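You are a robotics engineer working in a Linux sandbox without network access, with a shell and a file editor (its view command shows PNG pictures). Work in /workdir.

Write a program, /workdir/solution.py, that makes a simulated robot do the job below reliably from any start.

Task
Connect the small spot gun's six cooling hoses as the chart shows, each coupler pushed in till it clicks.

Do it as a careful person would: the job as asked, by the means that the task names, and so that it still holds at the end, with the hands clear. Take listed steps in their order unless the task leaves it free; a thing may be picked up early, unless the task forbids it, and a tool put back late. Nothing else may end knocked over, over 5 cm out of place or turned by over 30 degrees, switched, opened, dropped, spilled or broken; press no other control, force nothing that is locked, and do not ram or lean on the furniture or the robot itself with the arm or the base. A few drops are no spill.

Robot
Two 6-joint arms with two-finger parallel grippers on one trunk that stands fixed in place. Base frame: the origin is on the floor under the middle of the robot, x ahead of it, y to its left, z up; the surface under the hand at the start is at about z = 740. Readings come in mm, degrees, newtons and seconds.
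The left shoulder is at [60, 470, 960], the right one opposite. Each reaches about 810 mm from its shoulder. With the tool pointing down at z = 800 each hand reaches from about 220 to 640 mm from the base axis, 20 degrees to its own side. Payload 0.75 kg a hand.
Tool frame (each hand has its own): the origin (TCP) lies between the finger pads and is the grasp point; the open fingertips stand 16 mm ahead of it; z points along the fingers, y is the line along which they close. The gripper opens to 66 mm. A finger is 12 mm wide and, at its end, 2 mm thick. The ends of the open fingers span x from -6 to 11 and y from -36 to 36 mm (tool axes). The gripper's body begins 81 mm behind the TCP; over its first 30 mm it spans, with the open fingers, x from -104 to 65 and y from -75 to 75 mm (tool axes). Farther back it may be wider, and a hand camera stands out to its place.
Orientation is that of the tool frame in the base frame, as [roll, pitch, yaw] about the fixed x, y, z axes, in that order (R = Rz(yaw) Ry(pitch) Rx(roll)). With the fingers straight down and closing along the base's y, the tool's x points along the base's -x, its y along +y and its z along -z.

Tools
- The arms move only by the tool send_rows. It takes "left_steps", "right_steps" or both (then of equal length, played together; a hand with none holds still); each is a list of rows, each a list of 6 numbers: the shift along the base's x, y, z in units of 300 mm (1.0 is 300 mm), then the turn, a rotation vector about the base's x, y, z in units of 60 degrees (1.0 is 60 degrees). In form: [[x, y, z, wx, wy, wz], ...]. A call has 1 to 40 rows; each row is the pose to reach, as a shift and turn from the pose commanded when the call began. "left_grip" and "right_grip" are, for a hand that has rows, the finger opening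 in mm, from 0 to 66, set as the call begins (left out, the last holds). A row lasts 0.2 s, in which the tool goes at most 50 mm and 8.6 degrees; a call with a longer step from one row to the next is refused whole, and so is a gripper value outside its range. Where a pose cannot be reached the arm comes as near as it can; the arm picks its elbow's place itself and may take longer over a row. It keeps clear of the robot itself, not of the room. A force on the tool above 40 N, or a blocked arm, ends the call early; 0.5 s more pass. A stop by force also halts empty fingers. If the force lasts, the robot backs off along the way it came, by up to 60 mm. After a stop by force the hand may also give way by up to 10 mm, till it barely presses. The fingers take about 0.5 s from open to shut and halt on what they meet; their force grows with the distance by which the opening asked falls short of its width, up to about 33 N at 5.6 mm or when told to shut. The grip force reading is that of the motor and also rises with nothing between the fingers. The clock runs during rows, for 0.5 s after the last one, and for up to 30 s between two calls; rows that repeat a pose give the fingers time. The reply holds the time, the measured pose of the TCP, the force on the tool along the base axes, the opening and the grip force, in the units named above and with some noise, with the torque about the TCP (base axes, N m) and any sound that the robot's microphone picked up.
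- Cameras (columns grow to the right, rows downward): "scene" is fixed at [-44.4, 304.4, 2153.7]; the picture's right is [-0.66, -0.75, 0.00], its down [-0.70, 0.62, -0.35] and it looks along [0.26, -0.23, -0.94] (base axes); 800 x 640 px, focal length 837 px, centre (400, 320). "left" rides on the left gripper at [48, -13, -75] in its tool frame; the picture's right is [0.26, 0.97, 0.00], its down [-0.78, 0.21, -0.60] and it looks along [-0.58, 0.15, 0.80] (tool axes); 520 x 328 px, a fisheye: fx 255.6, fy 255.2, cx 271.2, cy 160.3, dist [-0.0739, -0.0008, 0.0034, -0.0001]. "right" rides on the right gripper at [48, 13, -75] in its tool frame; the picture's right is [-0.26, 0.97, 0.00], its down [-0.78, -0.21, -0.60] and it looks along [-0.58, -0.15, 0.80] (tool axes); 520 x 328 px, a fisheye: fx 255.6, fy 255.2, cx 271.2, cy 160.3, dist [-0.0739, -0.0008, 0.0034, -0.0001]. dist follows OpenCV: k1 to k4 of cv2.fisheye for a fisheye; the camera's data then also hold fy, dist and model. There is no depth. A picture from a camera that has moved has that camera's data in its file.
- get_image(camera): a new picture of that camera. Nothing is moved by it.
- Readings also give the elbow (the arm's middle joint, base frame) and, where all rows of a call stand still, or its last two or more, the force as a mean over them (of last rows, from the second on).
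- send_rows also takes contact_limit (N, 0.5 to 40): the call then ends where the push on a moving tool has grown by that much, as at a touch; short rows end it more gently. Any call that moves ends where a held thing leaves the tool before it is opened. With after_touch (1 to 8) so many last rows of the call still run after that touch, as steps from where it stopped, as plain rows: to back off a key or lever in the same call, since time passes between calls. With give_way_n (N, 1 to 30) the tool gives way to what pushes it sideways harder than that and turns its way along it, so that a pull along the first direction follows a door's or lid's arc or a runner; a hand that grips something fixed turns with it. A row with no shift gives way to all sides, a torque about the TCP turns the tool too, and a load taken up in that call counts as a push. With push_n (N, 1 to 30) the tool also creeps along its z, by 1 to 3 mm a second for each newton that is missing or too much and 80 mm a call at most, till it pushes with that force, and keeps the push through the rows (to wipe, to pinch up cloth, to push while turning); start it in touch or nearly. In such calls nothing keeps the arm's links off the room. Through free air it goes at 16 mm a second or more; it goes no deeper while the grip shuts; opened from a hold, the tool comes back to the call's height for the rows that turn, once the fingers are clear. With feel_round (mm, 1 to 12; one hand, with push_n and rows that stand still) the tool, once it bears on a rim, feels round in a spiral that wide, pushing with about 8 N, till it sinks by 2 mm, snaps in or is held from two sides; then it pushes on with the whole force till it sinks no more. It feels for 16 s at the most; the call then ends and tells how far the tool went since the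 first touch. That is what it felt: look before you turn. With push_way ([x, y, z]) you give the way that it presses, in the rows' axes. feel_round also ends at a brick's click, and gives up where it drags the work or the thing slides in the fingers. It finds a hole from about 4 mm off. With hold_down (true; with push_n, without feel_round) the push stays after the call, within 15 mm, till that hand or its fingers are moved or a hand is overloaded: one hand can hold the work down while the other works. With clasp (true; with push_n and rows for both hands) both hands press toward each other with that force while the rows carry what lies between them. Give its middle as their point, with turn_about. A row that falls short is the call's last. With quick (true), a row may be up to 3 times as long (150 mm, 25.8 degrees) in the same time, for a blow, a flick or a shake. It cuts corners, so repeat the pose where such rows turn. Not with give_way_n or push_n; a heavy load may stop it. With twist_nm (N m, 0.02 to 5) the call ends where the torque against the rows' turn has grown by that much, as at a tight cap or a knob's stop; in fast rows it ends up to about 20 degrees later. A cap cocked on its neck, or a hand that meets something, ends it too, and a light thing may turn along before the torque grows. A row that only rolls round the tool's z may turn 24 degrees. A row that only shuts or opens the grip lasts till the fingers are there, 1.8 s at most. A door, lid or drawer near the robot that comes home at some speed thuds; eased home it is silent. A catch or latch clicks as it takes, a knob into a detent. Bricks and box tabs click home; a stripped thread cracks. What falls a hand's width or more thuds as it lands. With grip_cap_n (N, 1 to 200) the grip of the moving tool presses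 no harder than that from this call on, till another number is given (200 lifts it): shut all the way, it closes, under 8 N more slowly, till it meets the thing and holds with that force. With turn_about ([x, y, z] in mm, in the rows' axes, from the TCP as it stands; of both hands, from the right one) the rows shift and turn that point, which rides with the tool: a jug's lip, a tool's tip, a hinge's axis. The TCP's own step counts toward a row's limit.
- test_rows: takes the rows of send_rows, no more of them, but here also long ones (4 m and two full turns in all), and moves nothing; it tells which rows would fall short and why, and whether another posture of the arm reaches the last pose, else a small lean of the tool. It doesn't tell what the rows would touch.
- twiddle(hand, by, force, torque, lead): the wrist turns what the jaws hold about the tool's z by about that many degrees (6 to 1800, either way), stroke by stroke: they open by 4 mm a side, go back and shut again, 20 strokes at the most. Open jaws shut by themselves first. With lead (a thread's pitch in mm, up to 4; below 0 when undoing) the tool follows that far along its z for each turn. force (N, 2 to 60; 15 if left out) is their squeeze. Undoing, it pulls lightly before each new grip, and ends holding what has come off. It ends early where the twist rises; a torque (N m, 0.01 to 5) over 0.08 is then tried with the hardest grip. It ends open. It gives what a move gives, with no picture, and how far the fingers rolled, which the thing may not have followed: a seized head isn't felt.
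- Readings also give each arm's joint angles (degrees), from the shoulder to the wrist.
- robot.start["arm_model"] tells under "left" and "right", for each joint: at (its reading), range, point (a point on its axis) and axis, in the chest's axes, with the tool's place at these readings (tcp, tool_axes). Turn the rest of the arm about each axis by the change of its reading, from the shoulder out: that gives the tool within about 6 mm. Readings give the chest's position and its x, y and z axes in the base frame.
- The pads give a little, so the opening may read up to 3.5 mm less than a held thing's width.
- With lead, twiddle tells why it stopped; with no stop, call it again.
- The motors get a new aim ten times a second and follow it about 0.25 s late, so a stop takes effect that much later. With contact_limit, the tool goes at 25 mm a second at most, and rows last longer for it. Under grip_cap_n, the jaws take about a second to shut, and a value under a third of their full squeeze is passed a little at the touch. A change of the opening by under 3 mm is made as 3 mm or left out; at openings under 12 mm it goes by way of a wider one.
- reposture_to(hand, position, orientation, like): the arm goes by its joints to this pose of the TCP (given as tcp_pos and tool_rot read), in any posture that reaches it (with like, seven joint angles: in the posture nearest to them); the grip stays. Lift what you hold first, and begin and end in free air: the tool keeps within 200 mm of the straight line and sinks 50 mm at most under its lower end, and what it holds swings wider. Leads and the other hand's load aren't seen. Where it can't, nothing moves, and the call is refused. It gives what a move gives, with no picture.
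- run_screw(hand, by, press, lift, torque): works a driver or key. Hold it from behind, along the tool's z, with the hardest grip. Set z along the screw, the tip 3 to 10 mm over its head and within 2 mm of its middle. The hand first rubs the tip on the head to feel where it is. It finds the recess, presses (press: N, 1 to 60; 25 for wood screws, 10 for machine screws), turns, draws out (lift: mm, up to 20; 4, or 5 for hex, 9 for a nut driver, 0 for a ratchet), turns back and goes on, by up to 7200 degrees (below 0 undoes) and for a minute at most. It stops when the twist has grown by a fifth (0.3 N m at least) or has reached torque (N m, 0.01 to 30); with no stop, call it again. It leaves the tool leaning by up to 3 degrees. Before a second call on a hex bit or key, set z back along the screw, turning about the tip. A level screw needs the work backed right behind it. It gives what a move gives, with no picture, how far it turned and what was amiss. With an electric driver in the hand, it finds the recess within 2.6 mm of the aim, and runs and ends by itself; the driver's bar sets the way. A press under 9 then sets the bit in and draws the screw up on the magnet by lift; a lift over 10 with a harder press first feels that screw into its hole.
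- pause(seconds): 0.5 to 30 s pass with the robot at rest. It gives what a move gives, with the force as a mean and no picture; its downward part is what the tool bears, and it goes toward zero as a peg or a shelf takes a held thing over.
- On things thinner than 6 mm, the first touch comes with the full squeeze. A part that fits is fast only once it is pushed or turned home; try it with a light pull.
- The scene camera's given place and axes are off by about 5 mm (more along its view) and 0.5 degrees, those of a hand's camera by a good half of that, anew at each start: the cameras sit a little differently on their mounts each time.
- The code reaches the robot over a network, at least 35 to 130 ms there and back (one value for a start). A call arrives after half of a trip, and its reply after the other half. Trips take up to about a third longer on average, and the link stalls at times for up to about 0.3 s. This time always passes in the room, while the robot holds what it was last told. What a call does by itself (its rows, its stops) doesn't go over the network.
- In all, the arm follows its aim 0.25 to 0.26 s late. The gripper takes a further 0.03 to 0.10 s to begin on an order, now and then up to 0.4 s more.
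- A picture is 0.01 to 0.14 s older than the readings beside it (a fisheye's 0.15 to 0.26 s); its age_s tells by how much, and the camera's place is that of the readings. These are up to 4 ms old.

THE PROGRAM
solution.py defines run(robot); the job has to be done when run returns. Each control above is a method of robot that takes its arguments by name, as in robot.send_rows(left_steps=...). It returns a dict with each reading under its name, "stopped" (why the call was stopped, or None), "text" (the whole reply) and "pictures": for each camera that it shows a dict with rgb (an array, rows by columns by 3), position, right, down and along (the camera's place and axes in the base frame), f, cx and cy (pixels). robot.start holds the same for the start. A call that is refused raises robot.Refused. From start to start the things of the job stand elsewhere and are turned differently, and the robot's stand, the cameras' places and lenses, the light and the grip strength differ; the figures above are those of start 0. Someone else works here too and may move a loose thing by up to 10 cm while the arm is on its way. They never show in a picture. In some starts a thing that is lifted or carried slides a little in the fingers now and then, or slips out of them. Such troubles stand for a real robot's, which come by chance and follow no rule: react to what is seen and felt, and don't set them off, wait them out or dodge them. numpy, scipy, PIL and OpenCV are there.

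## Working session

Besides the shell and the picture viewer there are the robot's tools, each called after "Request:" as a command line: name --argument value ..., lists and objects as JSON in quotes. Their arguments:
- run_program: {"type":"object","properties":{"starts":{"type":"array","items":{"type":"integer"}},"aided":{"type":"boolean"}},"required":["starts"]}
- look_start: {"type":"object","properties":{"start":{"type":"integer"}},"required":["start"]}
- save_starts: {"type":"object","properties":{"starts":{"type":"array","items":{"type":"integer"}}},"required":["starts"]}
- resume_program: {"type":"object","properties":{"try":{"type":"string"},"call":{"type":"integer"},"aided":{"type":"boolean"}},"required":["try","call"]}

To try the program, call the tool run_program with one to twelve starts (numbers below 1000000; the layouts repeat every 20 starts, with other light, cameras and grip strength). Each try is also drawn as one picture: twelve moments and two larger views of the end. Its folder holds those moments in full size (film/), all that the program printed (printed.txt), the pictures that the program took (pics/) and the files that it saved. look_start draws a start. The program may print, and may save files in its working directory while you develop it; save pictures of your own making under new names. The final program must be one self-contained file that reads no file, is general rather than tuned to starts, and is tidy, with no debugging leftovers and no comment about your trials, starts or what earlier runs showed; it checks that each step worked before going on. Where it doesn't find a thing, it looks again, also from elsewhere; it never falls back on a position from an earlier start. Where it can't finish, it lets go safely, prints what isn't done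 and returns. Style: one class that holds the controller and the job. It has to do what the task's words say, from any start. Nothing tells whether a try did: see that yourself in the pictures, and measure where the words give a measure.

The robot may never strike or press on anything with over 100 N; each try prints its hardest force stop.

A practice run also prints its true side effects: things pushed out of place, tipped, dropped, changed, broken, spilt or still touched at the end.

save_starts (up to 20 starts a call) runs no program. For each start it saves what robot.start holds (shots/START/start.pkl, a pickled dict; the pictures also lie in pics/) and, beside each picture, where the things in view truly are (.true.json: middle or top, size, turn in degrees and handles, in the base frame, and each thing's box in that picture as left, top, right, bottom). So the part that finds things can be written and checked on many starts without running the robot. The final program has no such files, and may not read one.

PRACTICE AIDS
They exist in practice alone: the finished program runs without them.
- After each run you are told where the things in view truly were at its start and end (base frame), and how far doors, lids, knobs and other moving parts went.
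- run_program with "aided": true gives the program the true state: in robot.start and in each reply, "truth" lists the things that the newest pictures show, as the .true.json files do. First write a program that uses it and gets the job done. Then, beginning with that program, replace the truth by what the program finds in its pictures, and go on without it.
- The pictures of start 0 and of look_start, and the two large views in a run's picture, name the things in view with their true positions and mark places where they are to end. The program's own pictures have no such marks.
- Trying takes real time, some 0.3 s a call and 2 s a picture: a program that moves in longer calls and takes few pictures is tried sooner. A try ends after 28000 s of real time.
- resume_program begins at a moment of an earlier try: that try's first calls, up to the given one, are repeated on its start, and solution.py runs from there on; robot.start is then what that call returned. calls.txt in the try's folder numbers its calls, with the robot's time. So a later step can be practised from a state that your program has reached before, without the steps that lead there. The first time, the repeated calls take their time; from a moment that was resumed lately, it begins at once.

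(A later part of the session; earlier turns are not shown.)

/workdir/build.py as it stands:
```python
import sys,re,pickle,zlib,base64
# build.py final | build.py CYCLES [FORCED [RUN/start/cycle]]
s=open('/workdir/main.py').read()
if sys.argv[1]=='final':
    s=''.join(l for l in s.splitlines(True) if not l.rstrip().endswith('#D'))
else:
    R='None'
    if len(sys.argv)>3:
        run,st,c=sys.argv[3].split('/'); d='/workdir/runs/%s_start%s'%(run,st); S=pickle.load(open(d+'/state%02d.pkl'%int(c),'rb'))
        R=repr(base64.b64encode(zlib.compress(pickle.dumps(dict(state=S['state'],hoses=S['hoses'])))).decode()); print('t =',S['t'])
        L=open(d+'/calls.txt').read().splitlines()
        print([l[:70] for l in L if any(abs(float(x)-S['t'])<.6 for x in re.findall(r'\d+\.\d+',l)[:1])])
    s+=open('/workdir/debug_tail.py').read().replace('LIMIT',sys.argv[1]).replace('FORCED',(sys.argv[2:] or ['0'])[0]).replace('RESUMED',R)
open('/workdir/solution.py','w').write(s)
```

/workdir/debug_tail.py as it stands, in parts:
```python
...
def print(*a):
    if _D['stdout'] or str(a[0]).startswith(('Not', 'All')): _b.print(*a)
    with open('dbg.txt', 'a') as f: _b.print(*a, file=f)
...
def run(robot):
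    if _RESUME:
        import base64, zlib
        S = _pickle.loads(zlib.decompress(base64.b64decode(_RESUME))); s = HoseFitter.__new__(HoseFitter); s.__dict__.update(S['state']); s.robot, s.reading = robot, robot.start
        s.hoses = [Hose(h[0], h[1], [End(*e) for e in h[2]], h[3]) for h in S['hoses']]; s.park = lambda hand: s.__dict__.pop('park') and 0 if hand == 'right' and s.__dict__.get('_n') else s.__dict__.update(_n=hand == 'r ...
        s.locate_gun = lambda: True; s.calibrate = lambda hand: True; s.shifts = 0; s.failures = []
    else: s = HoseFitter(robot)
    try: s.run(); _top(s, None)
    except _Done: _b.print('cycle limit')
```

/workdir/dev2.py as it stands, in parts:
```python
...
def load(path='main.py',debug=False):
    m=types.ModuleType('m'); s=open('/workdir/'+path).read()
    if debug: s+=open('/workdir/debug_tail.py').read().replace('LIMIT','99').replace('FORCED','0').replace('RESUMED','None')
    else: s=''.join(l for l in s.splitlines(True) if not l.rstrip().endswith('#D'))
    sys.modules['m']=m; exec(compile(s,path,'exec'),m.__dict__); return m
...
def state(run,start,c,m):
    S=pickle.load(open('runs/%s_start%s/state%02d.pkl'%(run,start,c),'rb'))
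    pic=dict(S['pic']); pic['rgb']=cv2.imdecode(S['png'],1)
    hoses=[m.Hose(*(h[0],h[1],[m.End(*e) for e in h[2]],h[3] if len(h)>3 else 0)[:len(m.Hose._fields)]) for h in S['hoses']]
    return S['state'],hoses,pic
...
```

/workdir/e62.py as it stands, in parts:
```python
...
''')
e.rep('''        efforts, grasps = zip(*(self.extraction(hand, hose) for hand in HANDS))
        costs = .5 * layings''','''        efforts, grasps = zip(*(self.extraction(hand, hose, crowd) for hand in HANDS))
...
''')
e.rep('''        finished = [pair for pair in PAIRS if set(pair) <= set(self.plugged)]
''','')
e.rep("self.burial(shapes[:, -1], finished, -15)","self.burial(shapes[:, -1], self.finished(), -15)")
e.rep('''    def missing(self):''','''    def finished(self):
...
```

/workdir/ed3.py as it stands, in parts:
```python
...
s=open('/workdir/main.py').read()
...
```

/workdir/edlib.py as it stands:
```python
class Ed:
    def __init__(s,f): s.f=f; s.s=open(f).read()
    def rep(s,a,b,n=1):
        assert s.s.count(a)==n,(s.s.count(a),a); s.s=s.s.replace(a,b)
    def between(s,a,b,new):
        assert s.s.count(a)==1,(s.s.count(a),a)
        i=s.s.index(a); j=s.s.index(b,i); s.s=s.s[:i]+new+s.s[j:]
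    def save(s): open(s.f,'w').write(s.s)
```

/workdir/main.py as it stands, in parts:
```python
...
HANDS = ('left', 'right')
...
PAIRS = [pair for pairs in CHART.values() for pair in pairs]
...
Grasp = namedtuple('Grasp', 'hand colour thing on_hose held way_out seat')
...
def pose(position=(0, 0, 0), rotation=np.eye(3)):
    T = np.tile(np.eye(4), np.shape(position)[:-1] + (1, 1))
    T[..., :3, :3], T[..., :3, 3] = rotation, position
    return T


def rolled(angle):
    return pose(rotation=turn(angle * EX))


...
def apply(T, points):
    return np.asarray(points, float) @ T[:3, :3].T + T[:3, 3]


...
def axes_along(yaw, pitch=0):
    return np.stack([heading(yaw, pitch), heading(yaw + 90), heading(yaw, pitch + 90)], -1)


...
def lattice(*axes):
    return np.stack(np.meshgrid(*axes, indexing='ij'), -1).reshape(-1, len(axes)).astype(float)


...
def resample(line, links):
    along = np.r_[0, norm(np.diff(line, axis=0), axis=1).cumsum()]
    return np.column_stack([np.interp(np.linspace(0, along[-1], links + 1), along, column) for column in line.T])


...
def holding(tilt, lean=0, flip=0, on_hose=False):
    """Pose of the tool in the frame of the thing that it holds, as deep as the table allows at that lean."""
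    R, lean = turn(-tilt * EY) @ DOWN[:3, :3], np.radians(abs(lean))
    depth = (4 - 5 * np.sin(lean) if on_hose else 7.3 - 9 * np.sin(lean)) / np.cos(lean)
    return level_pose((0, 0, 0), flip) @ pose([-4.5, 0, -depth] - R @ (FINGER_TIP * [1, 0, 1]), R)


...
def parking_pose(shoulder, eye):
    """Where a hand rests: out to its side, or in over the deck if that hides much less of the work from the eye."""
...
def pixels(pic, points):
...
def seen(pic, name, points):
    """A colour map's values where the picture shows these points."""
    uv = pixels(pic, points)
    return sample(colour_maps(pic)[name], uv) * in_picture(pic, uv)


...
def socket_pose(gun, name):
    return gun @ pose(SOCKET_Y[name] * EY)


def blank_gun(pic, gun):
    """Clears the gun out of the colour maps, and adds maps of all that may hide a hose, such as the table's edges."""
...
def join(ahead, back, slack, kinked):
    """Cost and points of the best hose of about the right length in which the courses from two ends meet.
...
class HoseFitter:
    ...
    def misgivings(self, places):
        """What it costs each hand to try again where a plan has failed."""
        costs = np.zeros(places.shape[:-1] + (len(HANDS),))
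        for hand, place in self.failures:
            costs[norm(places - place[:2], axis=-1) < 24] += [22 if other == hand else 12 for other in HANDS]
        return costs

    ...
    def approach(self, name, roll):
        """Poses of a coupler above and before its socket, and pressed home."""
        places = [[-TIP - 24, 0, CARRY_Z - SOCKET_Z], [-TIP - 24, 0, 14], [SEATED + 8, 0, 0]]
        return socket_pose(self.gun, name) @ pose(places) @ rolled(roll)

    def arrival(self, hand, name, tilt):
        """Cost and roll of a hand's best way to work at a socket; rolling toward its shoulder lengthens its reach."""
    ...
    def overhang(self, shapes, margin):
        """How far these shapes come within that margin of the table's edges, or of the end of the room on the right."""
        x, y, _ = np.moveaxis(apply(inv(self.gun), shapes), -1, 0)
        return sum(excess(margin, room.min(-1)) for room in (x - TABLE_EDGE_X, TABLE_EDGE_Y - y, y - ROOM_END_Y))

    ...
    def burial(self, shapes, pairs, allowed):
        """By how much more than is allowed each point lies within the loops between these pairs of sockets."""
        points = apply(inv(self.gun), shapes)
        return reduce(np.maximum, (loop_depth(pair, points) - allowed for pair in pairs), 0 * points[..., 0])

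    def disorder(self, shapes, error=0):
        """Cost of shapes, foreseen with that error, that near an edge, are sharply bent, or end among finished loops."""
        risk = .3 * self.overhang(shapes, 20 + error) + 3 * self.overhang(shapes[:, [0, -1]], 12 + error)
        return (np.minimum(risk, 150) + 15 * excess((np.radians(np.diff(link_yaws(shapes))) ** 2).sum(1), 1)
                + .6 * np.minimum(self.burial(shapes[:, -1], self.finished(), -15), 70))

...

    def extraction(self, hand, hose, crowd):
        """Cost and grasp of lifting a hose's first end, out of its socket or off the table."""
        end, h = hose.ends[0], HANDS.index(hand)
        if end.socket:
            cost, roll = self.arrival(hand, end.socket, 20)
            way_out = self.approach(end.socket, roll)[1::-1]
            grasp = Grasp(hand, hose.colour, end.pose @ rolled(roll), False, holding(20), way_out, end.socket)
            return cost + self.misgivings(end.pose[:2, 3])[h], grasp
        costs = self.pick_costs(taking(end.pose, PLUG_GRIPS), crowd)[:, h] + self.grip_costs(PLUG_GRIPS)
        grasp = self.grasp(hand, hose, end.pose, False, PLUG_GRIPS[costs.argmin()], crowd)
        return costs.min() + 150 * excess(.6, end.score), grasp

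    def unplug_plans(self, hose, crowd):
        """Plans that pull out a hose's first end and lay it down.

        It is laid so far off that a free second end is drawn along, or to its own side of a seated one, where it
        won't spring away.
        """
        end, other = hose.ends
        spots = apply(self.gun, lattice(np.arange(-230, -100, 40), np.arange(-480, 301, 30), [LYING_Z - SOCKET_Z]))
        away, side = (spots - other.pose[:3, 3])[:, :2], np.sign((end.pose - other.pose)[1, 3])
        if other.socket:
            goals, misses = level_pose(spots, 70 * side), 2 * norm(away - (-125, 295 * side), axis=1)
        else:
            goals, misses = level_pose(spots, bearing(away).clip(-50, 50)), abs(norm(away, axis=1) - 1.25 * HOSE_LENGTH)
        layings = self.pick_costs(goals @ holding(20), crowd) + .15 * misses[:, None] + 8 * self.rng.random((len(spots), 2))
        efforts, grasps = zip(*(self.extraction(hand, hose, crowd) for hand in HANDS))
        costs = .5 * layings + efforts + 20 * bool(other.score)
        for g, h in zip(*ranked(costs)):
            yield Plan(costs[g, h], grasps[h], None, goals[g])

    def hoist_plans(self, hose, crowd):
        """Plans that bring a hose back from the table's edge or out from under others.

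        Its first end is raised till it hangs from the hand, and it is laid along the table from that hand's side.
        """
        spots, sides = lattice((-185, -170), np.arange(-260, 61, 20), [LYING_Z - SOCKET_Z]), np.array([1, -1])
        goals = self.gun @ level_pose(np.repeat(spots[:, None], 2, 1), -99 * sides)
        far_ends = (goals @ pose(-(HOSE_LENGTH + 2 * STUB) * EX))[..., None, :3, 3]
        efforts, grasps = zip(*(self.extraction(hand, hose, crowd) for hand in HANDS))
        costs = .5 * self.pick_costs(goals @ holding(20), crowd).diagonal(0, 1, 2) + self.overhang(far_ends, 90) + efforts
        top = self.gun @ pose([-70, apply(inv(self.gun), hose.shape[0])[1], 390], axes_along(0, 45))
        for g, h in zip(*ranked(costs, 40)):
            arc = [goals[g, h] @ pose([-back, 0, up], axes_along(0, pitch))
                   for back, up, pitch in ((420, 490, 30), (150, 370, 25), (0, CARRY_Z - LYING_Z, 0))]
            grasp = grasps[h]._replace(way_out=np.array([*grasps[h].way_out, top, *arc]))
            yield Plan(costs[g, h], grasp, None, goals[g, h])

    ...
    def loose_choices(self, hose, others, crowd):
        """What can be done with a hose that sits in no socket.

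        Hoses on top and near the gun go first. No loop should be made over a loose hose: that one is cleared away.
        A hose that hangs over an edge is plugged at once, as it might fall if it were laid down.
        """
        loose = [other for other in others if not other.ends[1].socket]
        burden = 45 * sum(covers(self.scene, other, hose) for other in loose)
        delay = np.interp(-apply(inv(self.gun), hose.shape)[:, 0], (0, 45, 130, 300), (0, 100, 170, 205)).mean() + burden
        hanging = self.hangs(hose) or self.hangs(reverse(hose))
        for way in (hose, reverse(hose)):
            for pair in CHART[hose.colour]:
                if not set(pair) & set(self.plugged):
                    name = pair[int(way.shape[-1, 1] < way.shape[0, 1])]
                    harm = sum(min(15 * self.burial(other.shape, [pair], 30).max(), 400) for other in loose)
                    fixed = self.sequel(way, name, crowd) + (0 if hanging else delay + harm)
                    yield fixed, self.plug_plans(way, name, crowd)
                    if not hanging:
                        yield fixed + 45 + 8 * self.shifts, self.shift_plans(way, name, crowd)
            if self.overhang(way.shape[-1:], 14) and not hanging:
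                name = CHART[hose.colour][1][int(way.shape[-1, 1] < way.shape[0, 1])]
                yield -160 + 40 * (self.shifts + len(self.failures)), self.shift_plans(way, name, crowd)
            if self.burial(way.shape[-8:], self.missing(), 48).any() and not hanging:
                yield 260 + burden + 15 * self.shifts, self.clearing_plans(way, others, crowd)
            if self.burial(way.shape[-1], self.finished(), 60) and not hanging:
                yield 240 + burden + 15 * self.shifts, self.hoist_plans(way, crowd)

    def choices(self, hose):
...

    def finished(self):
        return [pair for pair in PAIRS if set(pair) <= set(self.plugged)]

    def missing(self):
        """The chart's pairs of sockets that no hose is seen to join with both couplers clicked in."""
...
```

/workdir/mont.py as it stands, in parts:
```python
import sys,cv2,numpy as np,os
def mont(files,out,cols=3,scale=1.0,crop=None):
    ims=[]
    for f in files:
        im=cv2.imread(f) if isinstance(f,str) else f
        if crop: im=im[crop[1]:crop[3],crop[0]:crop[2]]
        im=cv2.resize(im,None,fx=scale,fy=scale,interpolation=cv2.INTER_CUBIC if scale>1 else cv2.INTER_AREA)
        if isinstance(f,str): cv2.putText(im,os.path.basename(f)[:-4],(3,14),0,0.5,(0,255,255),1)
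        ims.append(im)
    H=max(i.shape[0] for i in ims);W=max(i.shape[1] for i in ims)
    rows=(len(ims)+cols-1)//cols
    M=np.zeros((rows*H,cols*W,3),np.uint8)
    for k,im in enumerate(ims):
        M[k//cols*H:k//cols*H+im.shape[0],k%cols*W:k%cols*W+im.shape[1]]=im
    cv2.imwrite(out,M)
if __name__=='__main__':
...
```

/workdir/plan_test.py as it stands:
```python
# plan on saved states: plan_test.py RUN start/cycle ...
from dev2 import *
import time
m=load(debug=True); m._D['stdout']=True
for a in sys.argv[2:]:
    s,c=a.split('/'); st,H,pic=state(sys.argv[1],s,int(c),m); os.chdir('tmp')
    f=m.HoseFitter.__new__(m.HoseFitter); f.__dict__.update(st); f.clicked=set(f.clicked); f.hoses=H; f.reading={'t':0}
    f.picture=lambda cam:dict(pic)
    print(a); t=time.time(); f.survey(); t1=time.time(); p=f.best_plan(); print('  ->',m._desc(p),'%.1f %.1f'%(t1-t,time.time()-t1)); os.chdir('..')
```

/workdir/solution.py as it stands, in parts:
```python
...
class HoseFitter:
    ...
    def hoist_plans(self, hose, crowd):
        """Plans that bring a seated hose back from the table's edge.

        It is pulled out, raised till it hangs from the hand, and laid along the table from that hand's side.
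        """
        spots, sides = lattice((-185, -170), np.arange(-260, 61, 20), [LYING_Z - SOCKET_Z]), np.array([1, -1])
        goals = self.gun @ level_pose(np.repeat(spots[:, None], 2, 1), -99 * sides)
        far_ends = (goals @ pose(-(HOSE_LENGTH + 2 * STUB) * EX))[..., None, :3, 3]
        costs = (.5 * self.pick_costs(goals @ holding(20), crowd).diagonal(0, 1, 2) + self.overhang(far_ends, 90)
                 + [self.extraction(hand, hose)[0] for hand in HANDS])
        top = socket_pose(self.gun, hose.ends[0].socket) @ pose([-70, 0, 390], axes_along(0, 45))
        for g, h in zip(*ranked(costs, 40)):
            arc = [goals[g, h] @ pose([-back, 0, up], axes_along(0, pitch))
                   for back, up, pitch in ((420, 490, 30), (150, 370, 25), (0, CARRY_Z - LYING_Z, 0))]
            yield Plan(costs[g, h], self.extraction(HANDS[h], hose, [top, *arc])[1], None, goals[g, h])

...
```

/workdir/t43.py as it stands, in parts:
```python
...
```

```bash
cd /workdir && python3 - <<'E'
from edlib import Ed
e=Ed('plan_test.py'); e.rep("    f.picture=","    f.parking={h:m.parking_pose(f.shoulder[h],pic['position']) for h in m.HANDS}\n    f.picture="); e.save()
e=Ed('debug_tail.py'); e.rep("        s.locate_gun = ","        s.parking = S['state'].get('parking') or {h: parking_pose(s.shoulder[h], np.array([100, 0, 2000])) for h in HANDS}\n        s.locate_gun = "); e.save()
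E
python3 plan_test.py 036 130/1 130/7 130/17 130/20 130/25 2>&1 | cut -c1-170
```

```text
130/1
  blue [-80, -61, -61, -60] [[((256, -266), 0.91), ((246, 234), 0.85), 5], [((267, -118), 0.85), ((304, 380), 0.85), 6], [((396, -302), 0.89), ((478, 179), 0.79), 6]]
  red [-39, -27, -22, -22] [[((438, 452), 0.9), ((450, -44), 0.85), 14], [((364, 449), 0.92), ((406, -44), 0.63), 10], [((503, -280), 0.82), ((454, 216), 0.81), 28]]
    option 260 clear [478. 179.] 84 left blue (478,179) yaw 70 end tilt 0 lean -35 flip -> ~ (245,332) yaw 97
    option 260 clear [ 396. -302.] 98 right blue (396,-302) yaw -81 end tilt 20 lean 0 -> ~ (248,-328) yaw -102
    option 305 clear [450. -44.] 65 left red (450,-44) yaw -81 end tilt 20 lean 24 -> ~ (247,-13) yaw -101
    option 305 clear [438. 452.] 97 left red (438,452) yaw 88 end tilt 20 lean 0 flip -> ~ (265,482) yaw 100
    option 305 clear [406. -44.] 48 right red (406,-44) yaw -80 end tilt 0 lean 0 flip -> ~ (277,-58) yaw -95
    option 305 clear [364. 449.] 64 left red (364,449) yaw 87 end tilt 20 lean 0 -> ~ (255,482) yaw 98
    option 305 clear [454. 216.] 117 left red (454,216) yaw 96 end tilt 0 lean -24 flip -> ~ (245,317) yaw 102
    option 305 clear [ 503. -280.] 97 right red (503,-280) yaw -84 end tilt 20 lean 0 flip -> ~ (268,-328) yaw -99
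  -> 344 left blue (478,179) yaw 70 end tilt 0 lean -35 flip -> ~ (245,332) yaw 97 4.8 1.2
130/7
  blue [-42, -31, -27, -22] [[((256, -266), 0.91), ((246, 234), 0.86), 9], [((266, -118), 0.86), ((304, 380), 0.87), 19], [((296, -212), 0.89), ((480, 16), 0.71), 26]]
  red [-92, -78, -74, -72] [['5', 'D', 10], [((446, 452), 0.92), ((253, 7), 0.95), 11], [((268, 472), 0.92), ((280, -18), 0.8), 12]]
    option 156 plug_plans none
    option 201 shift [480.  16.] 19 left blue (436,75) yaw -43 hose tilt 20 lean 0 -> ~ (388,117) yaw 30
  -> 220 left blue (436,75) yaw -43 hose tilt 20 lean 0 -> ~ (388,117) yaw 30 5.9 1.3
130/17
  blue [-61, -54, -41, -41] [['E', '3', 26], [((228, -130), 0.9), ((300, 358), 0.9), 9], [((301, -146), 0.88), ((432, -24), 0.44), 15]]
  red [-115, -93, -93, -8] [['B', '4', 12], ['5', 'D', 14], [((242, -31), 0.93), ((258, 464), 0.92), 9]]
    option 167 plug_ [432. -24.] 28 left blue (432,-24) yaw -79 end tilt 12 lean 10 -> 2 0
  -> 195 left blue (432,-24) yaw -79 end tilt 12 lean 10 -> 2 0 4.4 0.2
130/20
  blue [-56, -35, -35, 41] [['E', '3', 25], [((298, 358), 0.89), ((224, -132), 0.92), 8], [((316, -252), 0.91), ((464, -11), 0.0), 22]]
  red [-102, -82, -43, -29] [['B', '4', 13], ['5', 'D', 15], [((248, 326), 0.9), ((270, -156), 0.91), 15]]
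    option 199 plug_ [464. -11.] 104 left blue (464,-11) yaw -49 end tilt 20 lean 20 -> A 0
    option 246 plug_ [298. 358.] 1 left blue (298,358) yaw 68 end tilt 12 lean 0 -> A 0
  -> 247 left blue (298,358) yaw 68 end tilt 12 lean 0 -> A 0 3.3 0.2
130/25
  blue [-76, 20, 28, 32] [['A', '1', 11], ['E', '3', 21], [((358, -248), 0.9), ((460, -15), 0.0), 23]]
  red [-98, -79, -78, -23] [['B', '4', 16], ['5', 'D', 16], [((264, 343), 0.9), ((277, -148), 0.88), 16]]
    option 258 hoist [460. -15.] 95 right blue (358,-248) yaw -71 end tilt 20 lean 0 -> ~ (301,122) yaw 99
    option 278 clear [460. -15.] 125 left blue (460,-15) yaw -53 end tilt 20 lean 24 -> ~ (256,257) yaw 96
    option 278 clearing_plans none
    option 309 plug_ [460. -15.] 108 left blue (460,-15) yaw -53 end tilt 12 lean 20 -> 2 0
  -> 353 right blue (358,-248) yaw -71 end tilt 20 lean 0 -> ~ (301,122) yaw 99 3.5 0.2
```

```bash
cd /workdir && sed -i 's/yield 240 + burden + 15 \* self.shifts, self.hoist_plans/yield 180 + burden + 15 * self.shifts, self.hoist_plans/' main.py && python3 build.py 8 0 036/130/25
```

```text
t = 1056.9
['594 1056.9 s send_rows', '595 1057.0 s get_image']
```

Request:
resume_program --try "036_start130" --call 594

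```text
start 130: the program ran to its end; ended at 1237 s after 69 calls; force stops 18, the hardest at 53 N; side effects: none; picture: runs/043_start130/film.png
truly, at the start (base frame, mm): blue cooling hose middle [250.0, -7.0, 745.0]; blue hose coupler middle [246.0, 243.0, 748.0], turned 1.0 degrees; blue hose coupler middle [254.0, -257.0, 748.0], turned 1.0 degrees; blue cooling hose middle [281.0, 139.0, 745.0]; blue hose coupler middle [305.0, 388.0, 748.0], turned -8.0 degrees; blue hose coupler middle [266.0, -110.0, 748.0], turned -6.0 degrees; blue cooling hose middle [403.0, -49.0, 751.0]; blue hose coupler middle [478.0, 186.0, 749.0], turned 160.0 degrees; blue hose coupler middle [393.0, -294.0, 748.0], turned 8.0 degrees; red cooling hose middle [370.0, 208.0, 745.0]; red hose coupler middle [366.0, 458.0, 748.0], turned -1.0 degrees; red hose coupler middle [405.0, -38.0, 748.0], turned 18.0 degrees; red cooling hose middle [477.0, -25.0, 745.0]; red hose coupler middle [453.0, 224.0, 748.0], turned 17.0 degrees; red hose coupler middle [500.0, -274.0, 748.0], turned 10.0 degrees; red cooling hose middle [435.0, 210.0, 745.0]
truly, at the end (base frame, mm): blue cooling hose middle [376.0, -9.0, 822.0]; blue hose coupler middle [472.0, 118.0, 802.0], turned -88.0 degrees; blue hose coupler middle [472.0, -185.0, 802.0], turned -100.0 degrees; blue cooling hose middle [349.0, 267.0, 770.0]; blue hose coupler middle [472.0, 356.0, 802.0], turned -88.0 degrees; blue hose coupler middle [472.0, 190.0, 801.0], turned -91.0 degrees; blue cooling hose middle [195.0, 46.0, 677.0]; blue hose coupler middle [371.0, 106.0, 753.0], turned 101.0 degrees; red cooling hose middle [262.0, 84.0, 728.0]; red hose coupler middle [450.0, 201.0, 749.0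], turned 137.0 degrees; red cooling hose middle [343.0, -23.0, 776.0]; red hose coupler middle [472.0, 46.0, 802.0], turned -90.0 degrees; red hose coupler middle [470.0, -91.0, 802.0], turned -90.0 degrees; red cooling hose middle [362.0, 181.0, 774.0]; red hose coupler middle [472.0, 320.0, 802.0], turned 92.0 degrees; red hose coupler middle [471.0, 82.0, 802.0], turned 31.0 degrees
cycle limit
```

```bash
cd /workdir; ls runs | tail -4; ls runs/043_start130; grep -v '^   at\|^   tip\|^   press' runs/043_start130/dbg.txt | cut -c1-190
```

```text
036_start136
036_start137
036_start138
043_start130
calls.txt
dbg.txt
f01_001.jpg
f01_002.jpg
f02_003.jpg
f03_004.jpg
f04_005.jpg
f05_006.jpg
f06_007.jpg
f07_008.jpg
f08_009.jpg
film
film.png
log.pkl
pics
printed.txt
solution.py
state01.pkl
state02.pkl
state03.pkl
state04.pkl
state05.pkl
state06.pkl
state07.pkl
state08.pkl
state09.pkl
top01.jpg
top02.jpg
top03.jpg
top04.jpg
top05.jpg
top06.jpg
top07.jpg
top08.jpg
top09.jpg
way01_3.jpg
way01_4.jpg
way01_5.jpg
way01_6.jpg
  blue [-76, 19, 27, 32] [['A', '1', 11], ['E', '3', 21], [((358, -247), 0.9), ((461, -15), 0.0), 23]]
  red [-99, -79, -78, -23] [['B', '4', 16], ['5', 'D', 16], [((264, 343), 0.91), ((277, -148), 0.88), 15]]
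    option 180 hoist [461. -15.] 94 right blue (358,-247) yaw -71 end tilt 20 lean 0 -> ~ (301,122) yaw 99
    option 260 clear [461. -15.] 123 left blue (461,-15) yaw -53 end tilt 20 lean 24 -> ~ (256,257) yaw 96
    option 260 clearing_plans none
== 1 t=1057 real=1957 274 right blue (358,-247) yaw -71 end tilt 20 lean 0 -> ~ (301,122) yaw 99
  aside 1.7 0.91
  hover: reg [-2.3 -0.1 -2.5] 0.91 fit [-3.8  1.7 -3.8] [ 0.  -2.1  0.6] clear 0.88
  near: fit [-2.8  2.  -2.9] [-0.  -1.6  0.5] 0.84
  width 15.6 32.8
   way [ 354.5 -241.4  767.2] [7.8, 10.2, -7.7] 15.6 True
   way [ 353.8 -242.2  771.7] [9.2, 8.7, -9.6] 15.6 True
   way [ 354.1 -240.9  861.4] [1.1, -0.3, -7.6] 15.6 True
   way [ 405.4 -235.6 1187.6] [0.8, 6.3, -8.4] 15.6 True
   way [ 375.9 -294.3 1237.3] [-13.7, 7.7, -20.3] 15.6 True
   way [ 328.5  -31.6 1120.9] [-9.3, -11.4, -5.7] 15.6 True
   way [298.2 119.6 851.2] [-11.5, -25.4, -0.5] 15.6 True
  blue [-66, -62, -56, -13] [['A', '1', 8], ['E', '3', 22], [((392, 46), 0.65), ((-97, 15), 0.0), 24]]
  red [-62, -30, -20, 4] [['B', '4', 17], ['5', 'D', 21], [((452, 200), 0.74), ((17, 40), 0.0), 22]]
    option 67 plug_plans none
    option 145 plug_plans none
    option 200 plug_ [392.  46.] 38 left blue (392,46) yaw -26 end tilt 20 lean 0 -> 2 0
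    option 200 plug_plans none
== 2 t=1114 real=2143 238 left blue (392,46) yaw -26 end tilt 20 lean 0 -> 2 0
  aside -6.6 0.61
  hover: reg [ -3.8 -11.6   2.2] 0.61 fit [ -4.3 -13.5   8.5] [-0.4 27.6 -2.6] TIGHT 0.15
  FAILED
  blue [-30, -12, 15, 24] [['A', '1', 8], ['E', '3', 24], [((450, 192), 0.44), ((510, -221), 0.0), 29]]
  red [-63, -4, 18, 21] [['5', 'D', 14], ['B', '4', 17], [((450, 196), 0.66), ((3, 42), 0.0), 25]]
    option 67 plug_plans none
    option 195 hoist [ 510. -221.] 77 left blue (450,192) yaw 48 end tilt 28 lean -10 -> ~ (302,-58) yaw -99
    option 195 hoist_plans none
    option 200 plug_plans none
== 3 t=1133 real=2195 272 left blue (450,192) yaw 48 end tilt 28 lean -10 -> ~ (302,-58) yaw -99
  aside 1.4 0.34
  hover: reg [-11.8 -11.6   2.2] 0.34 fit [-14.9 -12.    3.1] [ 0.1 22.4  4.5] TIGHT 0.21
  FAILED
  blue [-37, -12, 14, 23] [['A', '1', 9], ['E', '3', 23], [((448, 192), 0.46), ((512, -218), 0.0), 28]]
  red [-68, -4, 13, 21] [['5', 'D', 14], ['B', '4', 17], [((450, 196), 0.62), ((3, 41), 0.0), 24]]
    option 67 plug_plans none
    option 195 hoist [ 512. -218.] 92 left blue (448,192) yaw 47 end tilt 28 lean -10 -> ~ (302,-58) yaw -99
    option 195 hoist_plans none
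    option 200 plug_plans none
    option 275 clearing_plans none
    option 275 clearing_plans none
== 4 t=1150 real=2221 287 left blue (448,192) yaw 47 end tilt 28 lean -10 -> ~ (302,-58) yaw -99
  aside 2.3 0.33
  hover: reg [-11.8 -11.6   2.2] 0.33 fit [-15.  -13.    3.5] [ 0.3 20.1  4.9] TIGHT 0.23
  FAILED
  blue [-35, -12, 15, 24] [['A', '1', 9], ['E', '3', 23], [((449, 192), 0.46), ((511, -219), 0.0), 29]]
  red [-68, -5, 13, 19] [['5', 'D', 14], ['B', '4', 17], [((450, 196), 0.64), ((3, 43), 0.0), 25]]
    option 67 plug_plans none
    option 195 hoist [ 511. -219.] 125 left blue (449,192) yaw 50 end tilt 28 lean -10 -> ~ (302,-58) yaw -99
    option 195 hoist_plans none
    option 200 plug_plans none
    option 275 clearing_plans none
    option 275 clearing_plans none
== 5 t=1167 real=2247 320 left blue (449,192) yaw 50 end tilt 28 lean -10 -> ~ (302,-58) yaw -99
  aside 5.1 0.31
  hover: reg [-11.8 -11.6   2.2] 0.31 fit [-13.8 -12.6   3.1] [-0.  21.7  3.7] TIGHT 0.23
  FAILED
  blue [-35, -12, 23, 23] [['A', '1', 8], ['E', '3', 23], [((450, 192), 0.46), ((508, -225), 0.0), 30]]
  red [-67, -5, 14, 23] [['5', 'D', 14], ['B', '4', 17], [((450, 196), 0.64), ((3, 32), 0.0), 25]]
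    option 67 plug_plans none
    option 195 hoist [ 508. -225.] 151 left blue (450,192) yaw 51 end tilt 28 lean -10 -> ~ (302,-58) yaw -99
    option 195 hoist_plans none
    option 200 plug_plans none
    option 275 clearing_plans none
    option 275 clearing_plans none
== 6 t=1184 real=2274 346 left blue (450,192) yaw 51 end tilt 28 lean -10 -> ~ (302,-58) yaw -99
  aside 6.0 0.31
  hover: reg [-11.8 -11.6   2.2] 0.31 fit [-13.5 -11.1  -1.1] [-0.   1.9 -4.7] clear 0.19
  FAILED
  blue [-34, -11, 24, 24] [['A', '1', 9], ['E', '3', 23], [((450, 192), 0.47), ((509, -222), 0.0), 29]]
  red [-67, -4, 15, 22] [['5', 'D', 14], ['B', '4', 16], [((450, 196), 0.63), ((3, 47), 0.0), 26]]
    option 67 plug_plans none
    option 195 hoist [ 509. -222.] 182 left blue (450,192) yaw 51 end tilt 28 lean -10 -> ~ (302,-58) yaw -99
    option 195 hoist_plans none
    option 200 plug_plans none
    option 275 clearing_plans none
    option 275 clearing_plans none
== 7 t=1202 real=2301 377 left blue (450,192) yaw 51 end tilt 28 lean -10 -> ~ (302,-58) yaw -99
  aside 4.1 0.3
  hover: reg [-11.8 -11.6   2.2] 0.3 fit [-13.8 -11.8  -1.4] [-0.   1.5 -4.7] clear 0.15
  FAILED
  blue [-34, -10, 24, 25] [['A', '1', 10], ['E', '3', 23], [((450, 192), 0.47), ((507, -222), 0.0), 29]]
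  red [-66, -5, 14, 22] [['5', 'D', 14], ['B', '4', 16], [((450, 196), 0.63), ((4, 43), 0.0), 26]]
    option 67 plug_plans none
    option 195 hoist [ 507. -222.] 198 left blue (450,192) yaw 51 end tilt 28 lean -10 -> ~ (302,-58) yaw -99
    option 195 hoist_plans none
    option 200 plug_plans none
    option 275 clearing_plans none
    option 275 clearing_plans none
== 8 t=1219 real=2325 393 left blue (450,192) yaw 51 end tilt 28 lean -10 -> ~ (302,-58) yaw -99
  aside 4.7 0.29
  hover: reg [-11.8 -11.6   2.2] 0.29 fit [-13.3 -11.4  -2. ] [-0.   2.2 -4.2] clear 0.19
  FAILED
  blue [-33, -11, 24, 25] [['A', '1', 9], ['E', '3', 23], [((450, 192), 0.48), ((503, -230), 0.0), 29]]
  red [-67, -5, 14, 22] [['5', 'D', 14], ['B', '4', 16], [((450, 196), 0.62), ((3, 43), 0.0), 25]]
    option 67 plug_plans none
    option 195 hoist [ 503. -230.] 216 left blue (450,192) yaw 51 end tilt 28 lean -10 -> ~ (302,-58) yaw -99
    option 195 hoist_plans none
    option 200 plug_plans none
    option 275 clearing_plans none
    option 275 clearing_plans none
== 9 t=1236 real=2350 411 left blue (450,192) yaw 51 end tilt 28 lean -10 -> ~ (302,-58) yaw -99
```

```bash
cd /workdir && python3 mont.py 3 1.0 runs/043_start130/way01_3.jpg runs/043_start130/way01_4.jpg runs/043_start130/way01_5.jpg runs/043_start130/way01_6.jpg && cp v/m.png v/m1.png && python3 mont.py 2 0.9 runs/043_start130/top01.jpg runs/043_start130/top02.jpg
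```

```text
(no output)
```

View /workdir/v/m1.png

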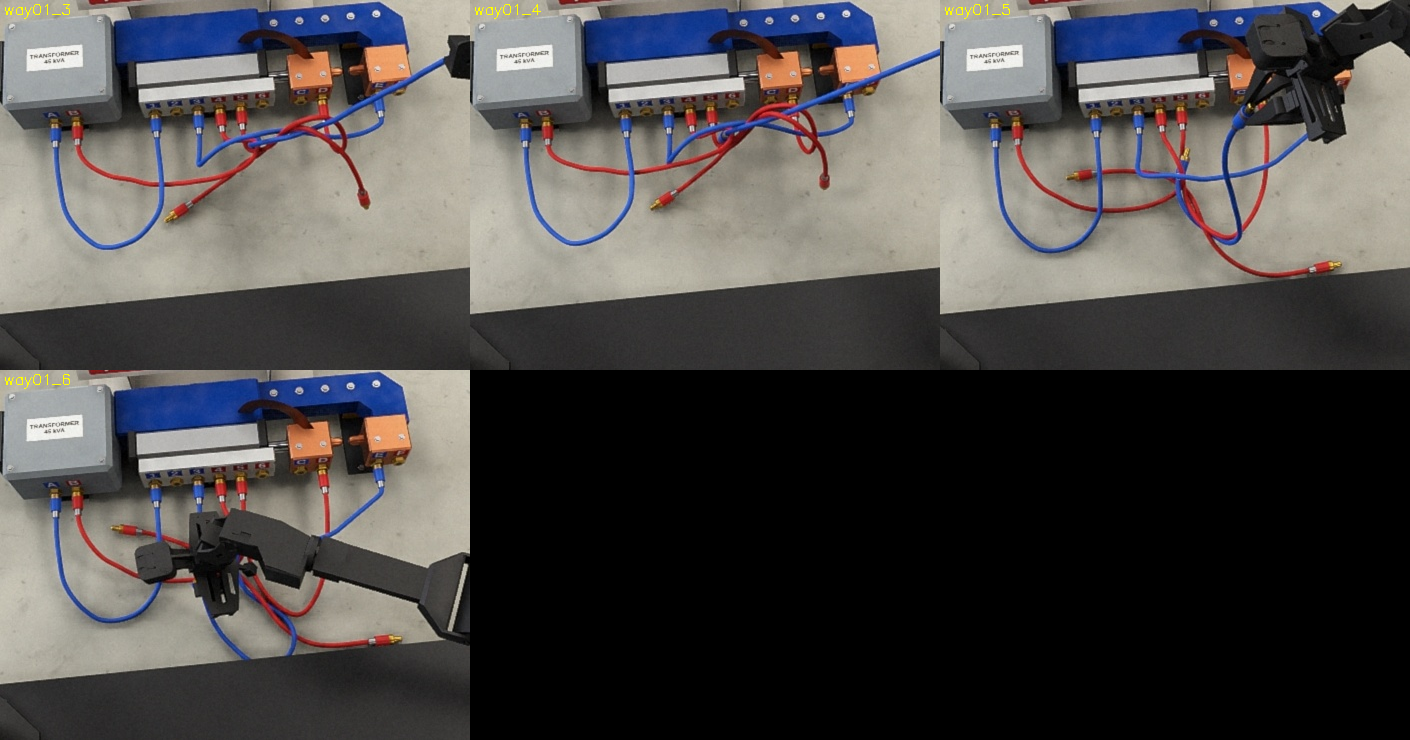

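View /workdir/v/m.png

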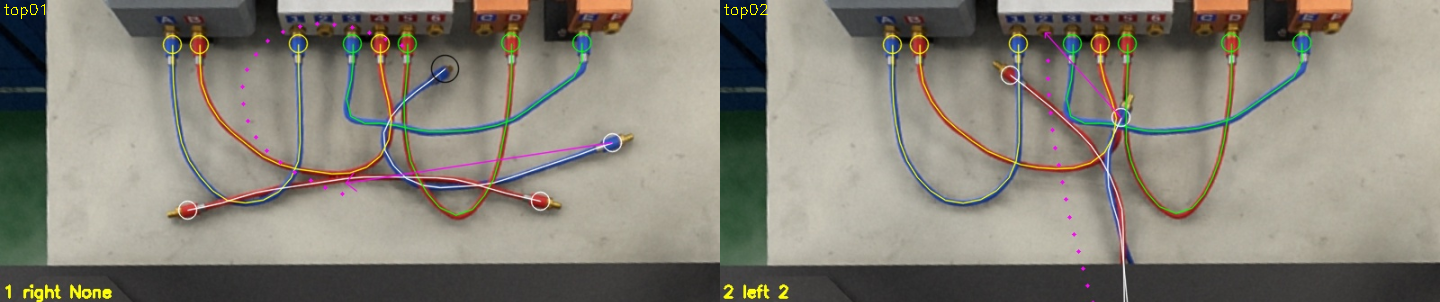

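```bash
cd /workdir && cat > e63.py <<'E'
from edlib import Ed
e=Ed('main.py')
e.rep('''            if self.burial(way.shape[-1], self.finished(), 60) and not hanging:
                yield 180 + burden + 15 * self.shifts, self.hoist_plans(way, crowd)
''','')
e.between('''    def extraction(self, hand, hose, crowd):''','''    def unplug_plans(''','''    def extraction(self, hand, hose):
        """Cost and grasp of pulling out a hose's first end and lifting it."""
        end = hose.ends[0]
        cost, roll = self.arrival(hand, end.socket, 20)
        way_out = self.approach(end.socket, roll)[1::-1]
        grasp = Grasp(hand, hose.colour, end.pose @ rolled(roll), False, holding(20), way_out, end.socket)
        return cost + self.misgivings(end.pose[:2, 3])[HANDS.index(hand)], grasp

''')
e.rep("self.extraction(hand, hose, crowd) for","self.extraction(hand, hose) for",2)
e.rep('''Plans that bring a hose back from the table's edge or out from under others.

        Its first end is raised till it hangs from the hand, and it is laid along the table from that hand's side.''','''Plans that bring a seated hose back from the table's edge.

        It is pulled out, raised till it hangs from the hand, and laid along the table from that hand's side.''')
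e.rep("top = self.gun @ pose([-70, apply(inv(self.gun), hose.shape[0])[1], 390], axes_along(0, 45))","top = socket_pose(self.gun, hose.ends[0].socket) @ pose([-70, 0, 390], axes_along(0, 45))")
e.rep('''    def finished(self):
        return [pair for pair in PAIRS if set(pair) <= set(self.plugged)]

''','')
e.rep("self.burial(shapes[:, -1], self.finished(), -15)","self.burial(shapes[:, -1], finished, -15)")
e.rep('''        risk = .3 * self.overhang(''','''        finished = [pair for pair in PAIRS if set(pair) <= set(self.plugged)]
        risk = .3 * self.overhang(''')
e.save()
E
python3 e63.py; python3 plan_test.py 036 130/7 130/20 130/25 130/36 130/57 2>&1 | grep -v '^  [br]' | cut -c1-170;  python3 mont.py 4 0.48 $(for i in 49 50 51 52 53 54 55 56 57 58 59 60 61; do echo runs/036_start130/top$i.jpg; done)
```

```text
130/7
    option 156 plug_plans none
    option 201 shift [480.  16.] 19 left blue (436,75) yaw -43 hose tilt 20 lean 0 -> ~ (388,117) yaw 30
  -> 220 left blue (436,75) yaw -43 hose tilt 20 lean 0 -> ~ (388,117) yaw 30 5.3 1.1
130/20
    option 199 plug_ [464. -11.] 104 left blue (464,-11) yaw -49 end tilt 20 lean 20 -> A 0
    option 246 plug_ [298. 358.] 1 left blue (298,358) yaw 68 end tilt 12 lean 0 -> A 0
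  -> 247 left blue (298,358) yaw 68 end tilt 12 lean 0 -> A 0 3.0 0.2
130/25
    option 278 clear [460. -15.] 125 left blue (460,-15) yaw -53 end tilt 20 lean 24 -> ~ (256,257) yaw 96
    option 278 clearing_plans none
    option 309 plug_ [460. -15.] 106 left blue (460,-15) yaw -53 end tilt 12 lean 20 -> 2 0
    option 362 shift [460. -15.] 47 right blue (300,-34) yaw 96 hose tilt 20 lean 12 -> ~ (230,-104) yaw 159
  -> 403 left blue (460,-15) yaw -53 end tilt 20 lean 24 -> ~ (256,257) yaw 96 3.1 1.0
130/36
    option 168 plug_ [463.  -2.] 158 left blue (463,-2) yaw -42 end tilt 12 lean 20 -> 2 0
    option 293 shift [463.  -2.] 62 right blue (275,46) yaw 53 hose tilt 20 lean 24 -> ~ (232,-76) yaw 132
  -> 326 left blue (463,-2) yaw -42 end tilt 12 lean 20 -> 2 0 2.9 0.8
130/57
    option -100 plug_ [365.  58.] 115 left blue (365,58) yaw 27 end tilt 28 lean 0 -> 2 0
    option -42 unplu [365.  58.] 16 right blue (472,-62) yaw 0 end tilt 20 lean 0 -> C~ (298,-298) yaw -50
    option -40 shift [365.  58.] 28 left blue (255,-37) yaw 69 hose tilt 20 lean 0 flip -> ~ (262,-104) yaw 73
  -> -26 right blue (472,-62) yaw 0 end tilt 20 lean 0 -> C~ (298,-298) yaw -50 3.7 0.9
```

View /workdir/v/m.png

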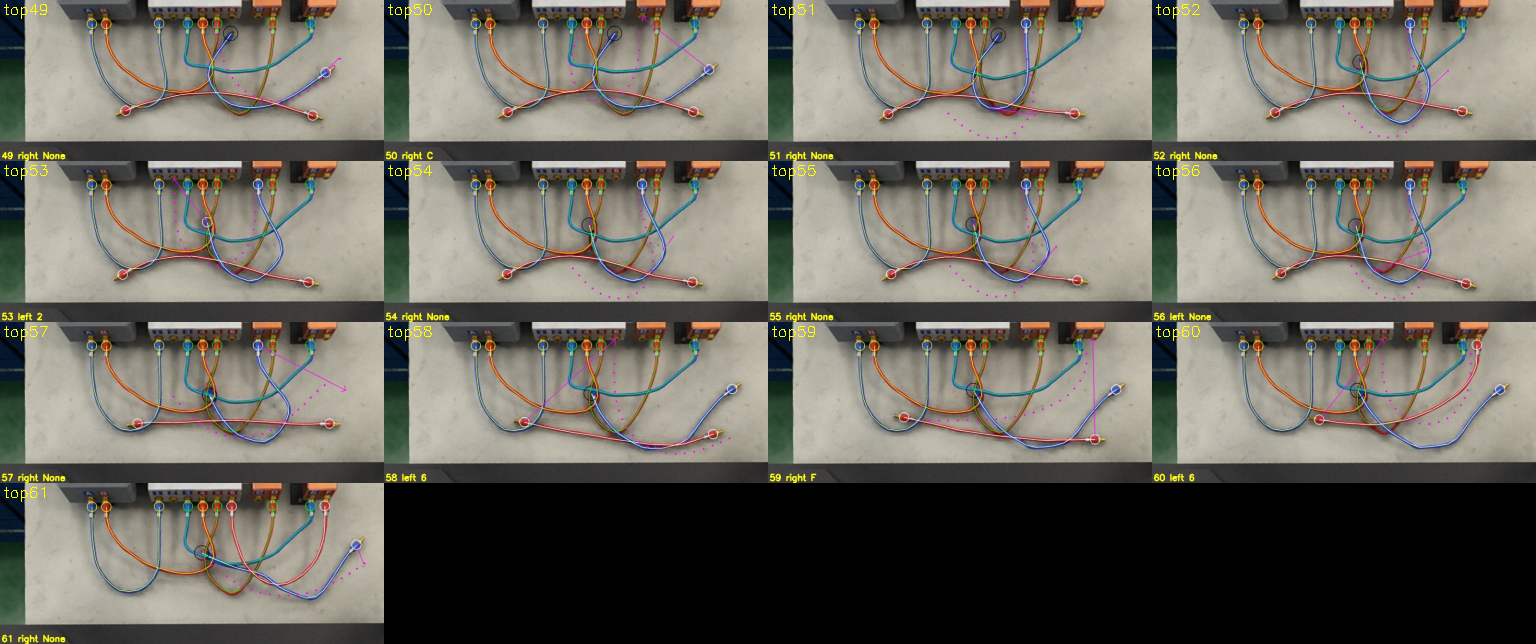

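```bash
cd /workdir && python3 t43.py blue 036/130/9 036/130/15 | cut -c1-250
```

```text
   ends [(0, (256, -266, -87, 0.91)), (1, (262, -132, -92, 0.85)), (2, (312, -266, -81, 0.91)), (3, (246, 234, 90, 0.85)), (4, (304, 365, 86, 0.88)), (5, (264, -74, -62, 0.48)), (6, (252, -166, 57, 0.46)), (7, (250, -136, -53, 0.43))]
   opts [(-22, 0, 3), (-12, 1, 4), (-4, 0), (-2, 2, 3), (-1, 3), (1, 0, 1), (2, 0, 2), (6, 2), (7, 4), (8, 1), (9, 0, 5), (10, 1, 2)]
[(17, 3), (30, 3), (32, 3), (35, 3), (36, 3)]
   ends [(0, 'E'), (1, '3'), (2, (248, -134, -87, 0.89)), (3, (314, -247, -84, 0.9)), (4, (304, 360, 84, 0.87)), (5, (291, -104, 133, 0.42))]
   opts [(-29, 0, 1), (-16, 2, 4), (3, 2, 3), (3, 2), (4, 1, 3), (4, 4), (6, 3), (8, 1), (8, 0), (17, 0, 3), (21, 1, 2), (37, 0, 2)]
[(3, 3), (16, 3), (19, 3), (23, 3), (23, 3)]
```

View /workdir/v/m.png

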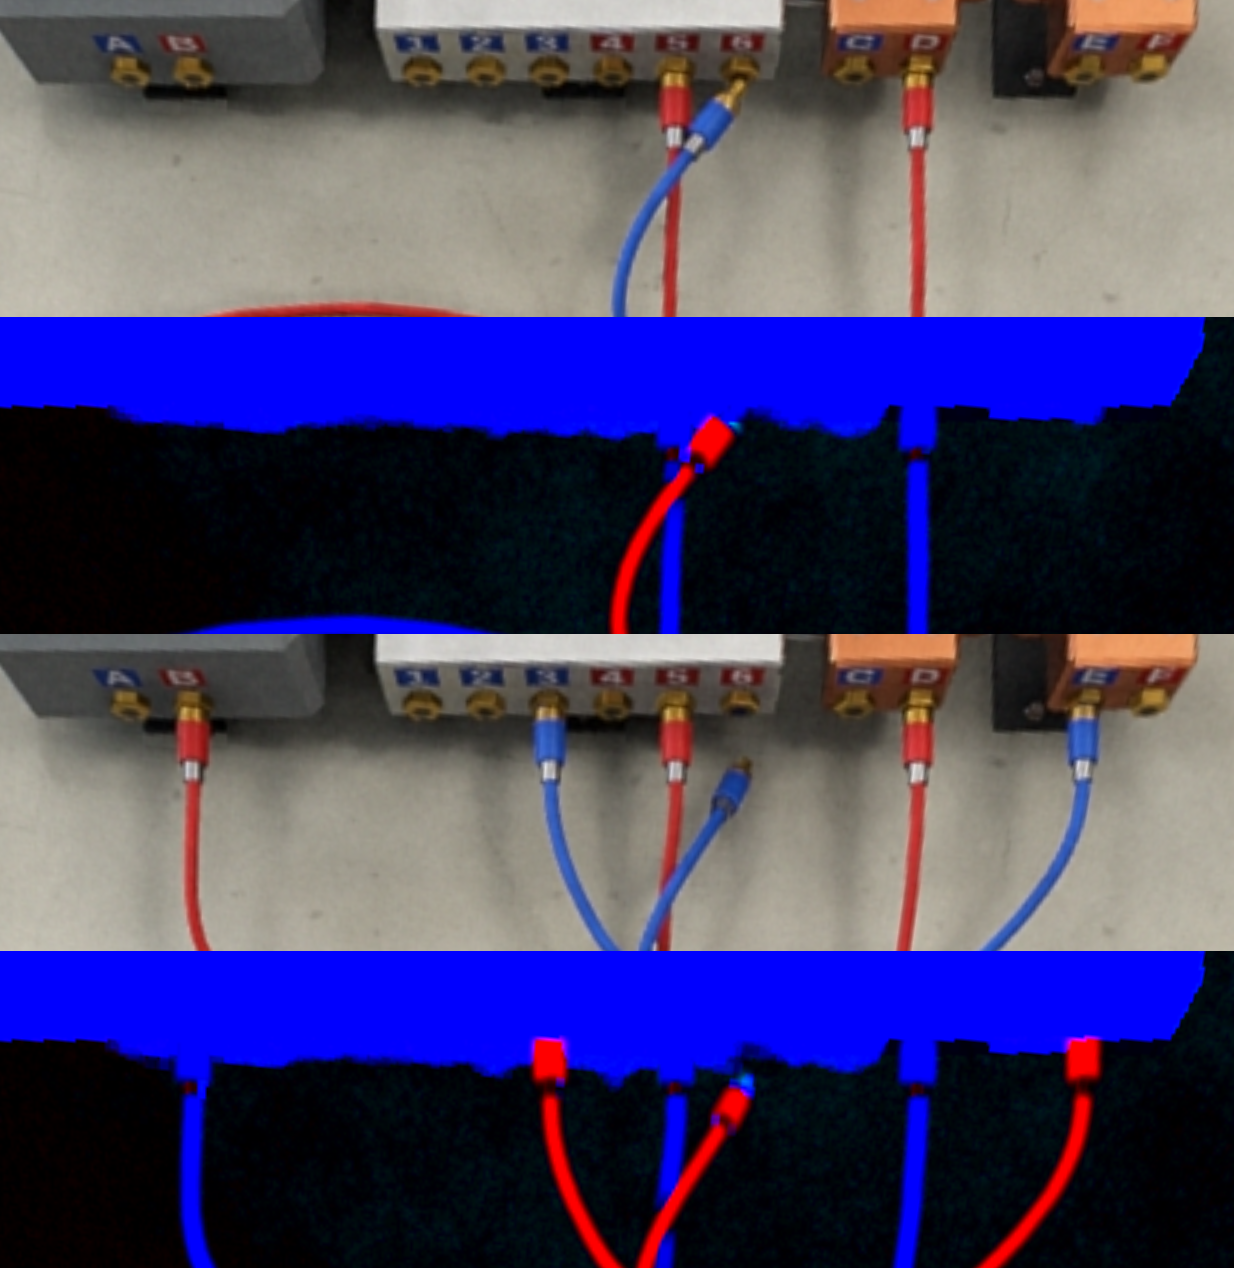

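```bash
cd /workdir && cat > t56.py <<'E'
# states in which a hose with an unseen end runs along another, or much colour is unexplained
from dev2 import *
from scipy.spatial import KDTree
m=load()
for d in sorted(sum((glob.glob('runs/%s_start*'%r) for r in sys.argv[1:]),[])):
    run,s=re.findall(r'(\d+)_start(\d+)',d)[0]; out=[]
    for f in sorted(glob.glob(d+'/state*.pkl')):
        c=int(f[-6:-4]); st,H,pic=state(run,s,c,m); gun=st['gun']
        if pic.get('model')=='fisheye': continue
        m.blank_gun(pic,gun)
        for col in m.CHART:
            hs=[h for h in H if h.colour==col]
            sp=m.apply(gun,m.lattice(np.arange(m.TABLE_EDGE_X,40,4),np.arange(m.ROOM_END_Y,m.TABLE_EDGE_Y,4),[m.HOSE_Z-m.SOCKET_Z]))
            sp=m.pixels(pic,sp[m.seen(pic,col,sp)>.6])
            un=(np.min([KDTree(m.pixels(pic,m.resample(h.shape,200))).query(sp)[0] for h in hs]+[99+sp[:,0]],0)>6.5).sum()
            if un>45: out.append('%d%s%d%s'%(c,col[0],un,'u'*sum(not h.ends[1].score for h in hs)))
    if out: print(run,s,' '.join(out),flush=True)
E
time python3 t56.py 024 025 031 034 036
```

```text
024 22 3b119u 4b122u
024 27 14r58u 18r52u 19r53u
024 28 16r119uu 17r52 27r205 28r207 29r207 30r207 31r206 32r206 33r207 34r207 35r207 36r205 37r207 38r207 39r207 40r207 41r207 42r207 43r207 44r207 45r207 46r206
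024 29 10r63u 11r61u 12r57u
024 30 17r56u 33r57u
031 60 10b106 11b80 12b49
031 73 4b108u 5b108u 10b50u
034 109 5b52u 6b54u 7b52u
036 130 8b115u 9b117u 10b115u 11b110u 12b91u 13b92u 14b84u 15b105u
036 136 1b75u 3b58u 5b49u 6b128 9b82u 10b100u 11b113u 13b145u 14b89u 16b49u 24b120 27b72uu 28b76 30b83 32b97 34b97 36b58 38b60 39b58 41b58 43b83 43r59 45b82 47b125 47r61 49b62 49r58 51b102 51r71 53b144 55b214 55r60 57b220 57r57 59b180 61b82
036 137 8b55 11b120uu 12b120uu
real	1m3.645s
user	0m52.358s
sys	0m8.516s
```

```bash
cd /workdir && python3 mont.py 3 0.62 runs/024_start22/top03.jpg runs/024_start27/top14.jpg runs/024_start29/top10.jpg runs/031_start60/top10.jpg runs/031_start73/top04.jpg runs/034_start109/top05.jpg runs/036_start137/top08.jpg runs/036_start137/top11.jpg runs/024_start30/top17.jpg
```

```text
(no output)
```

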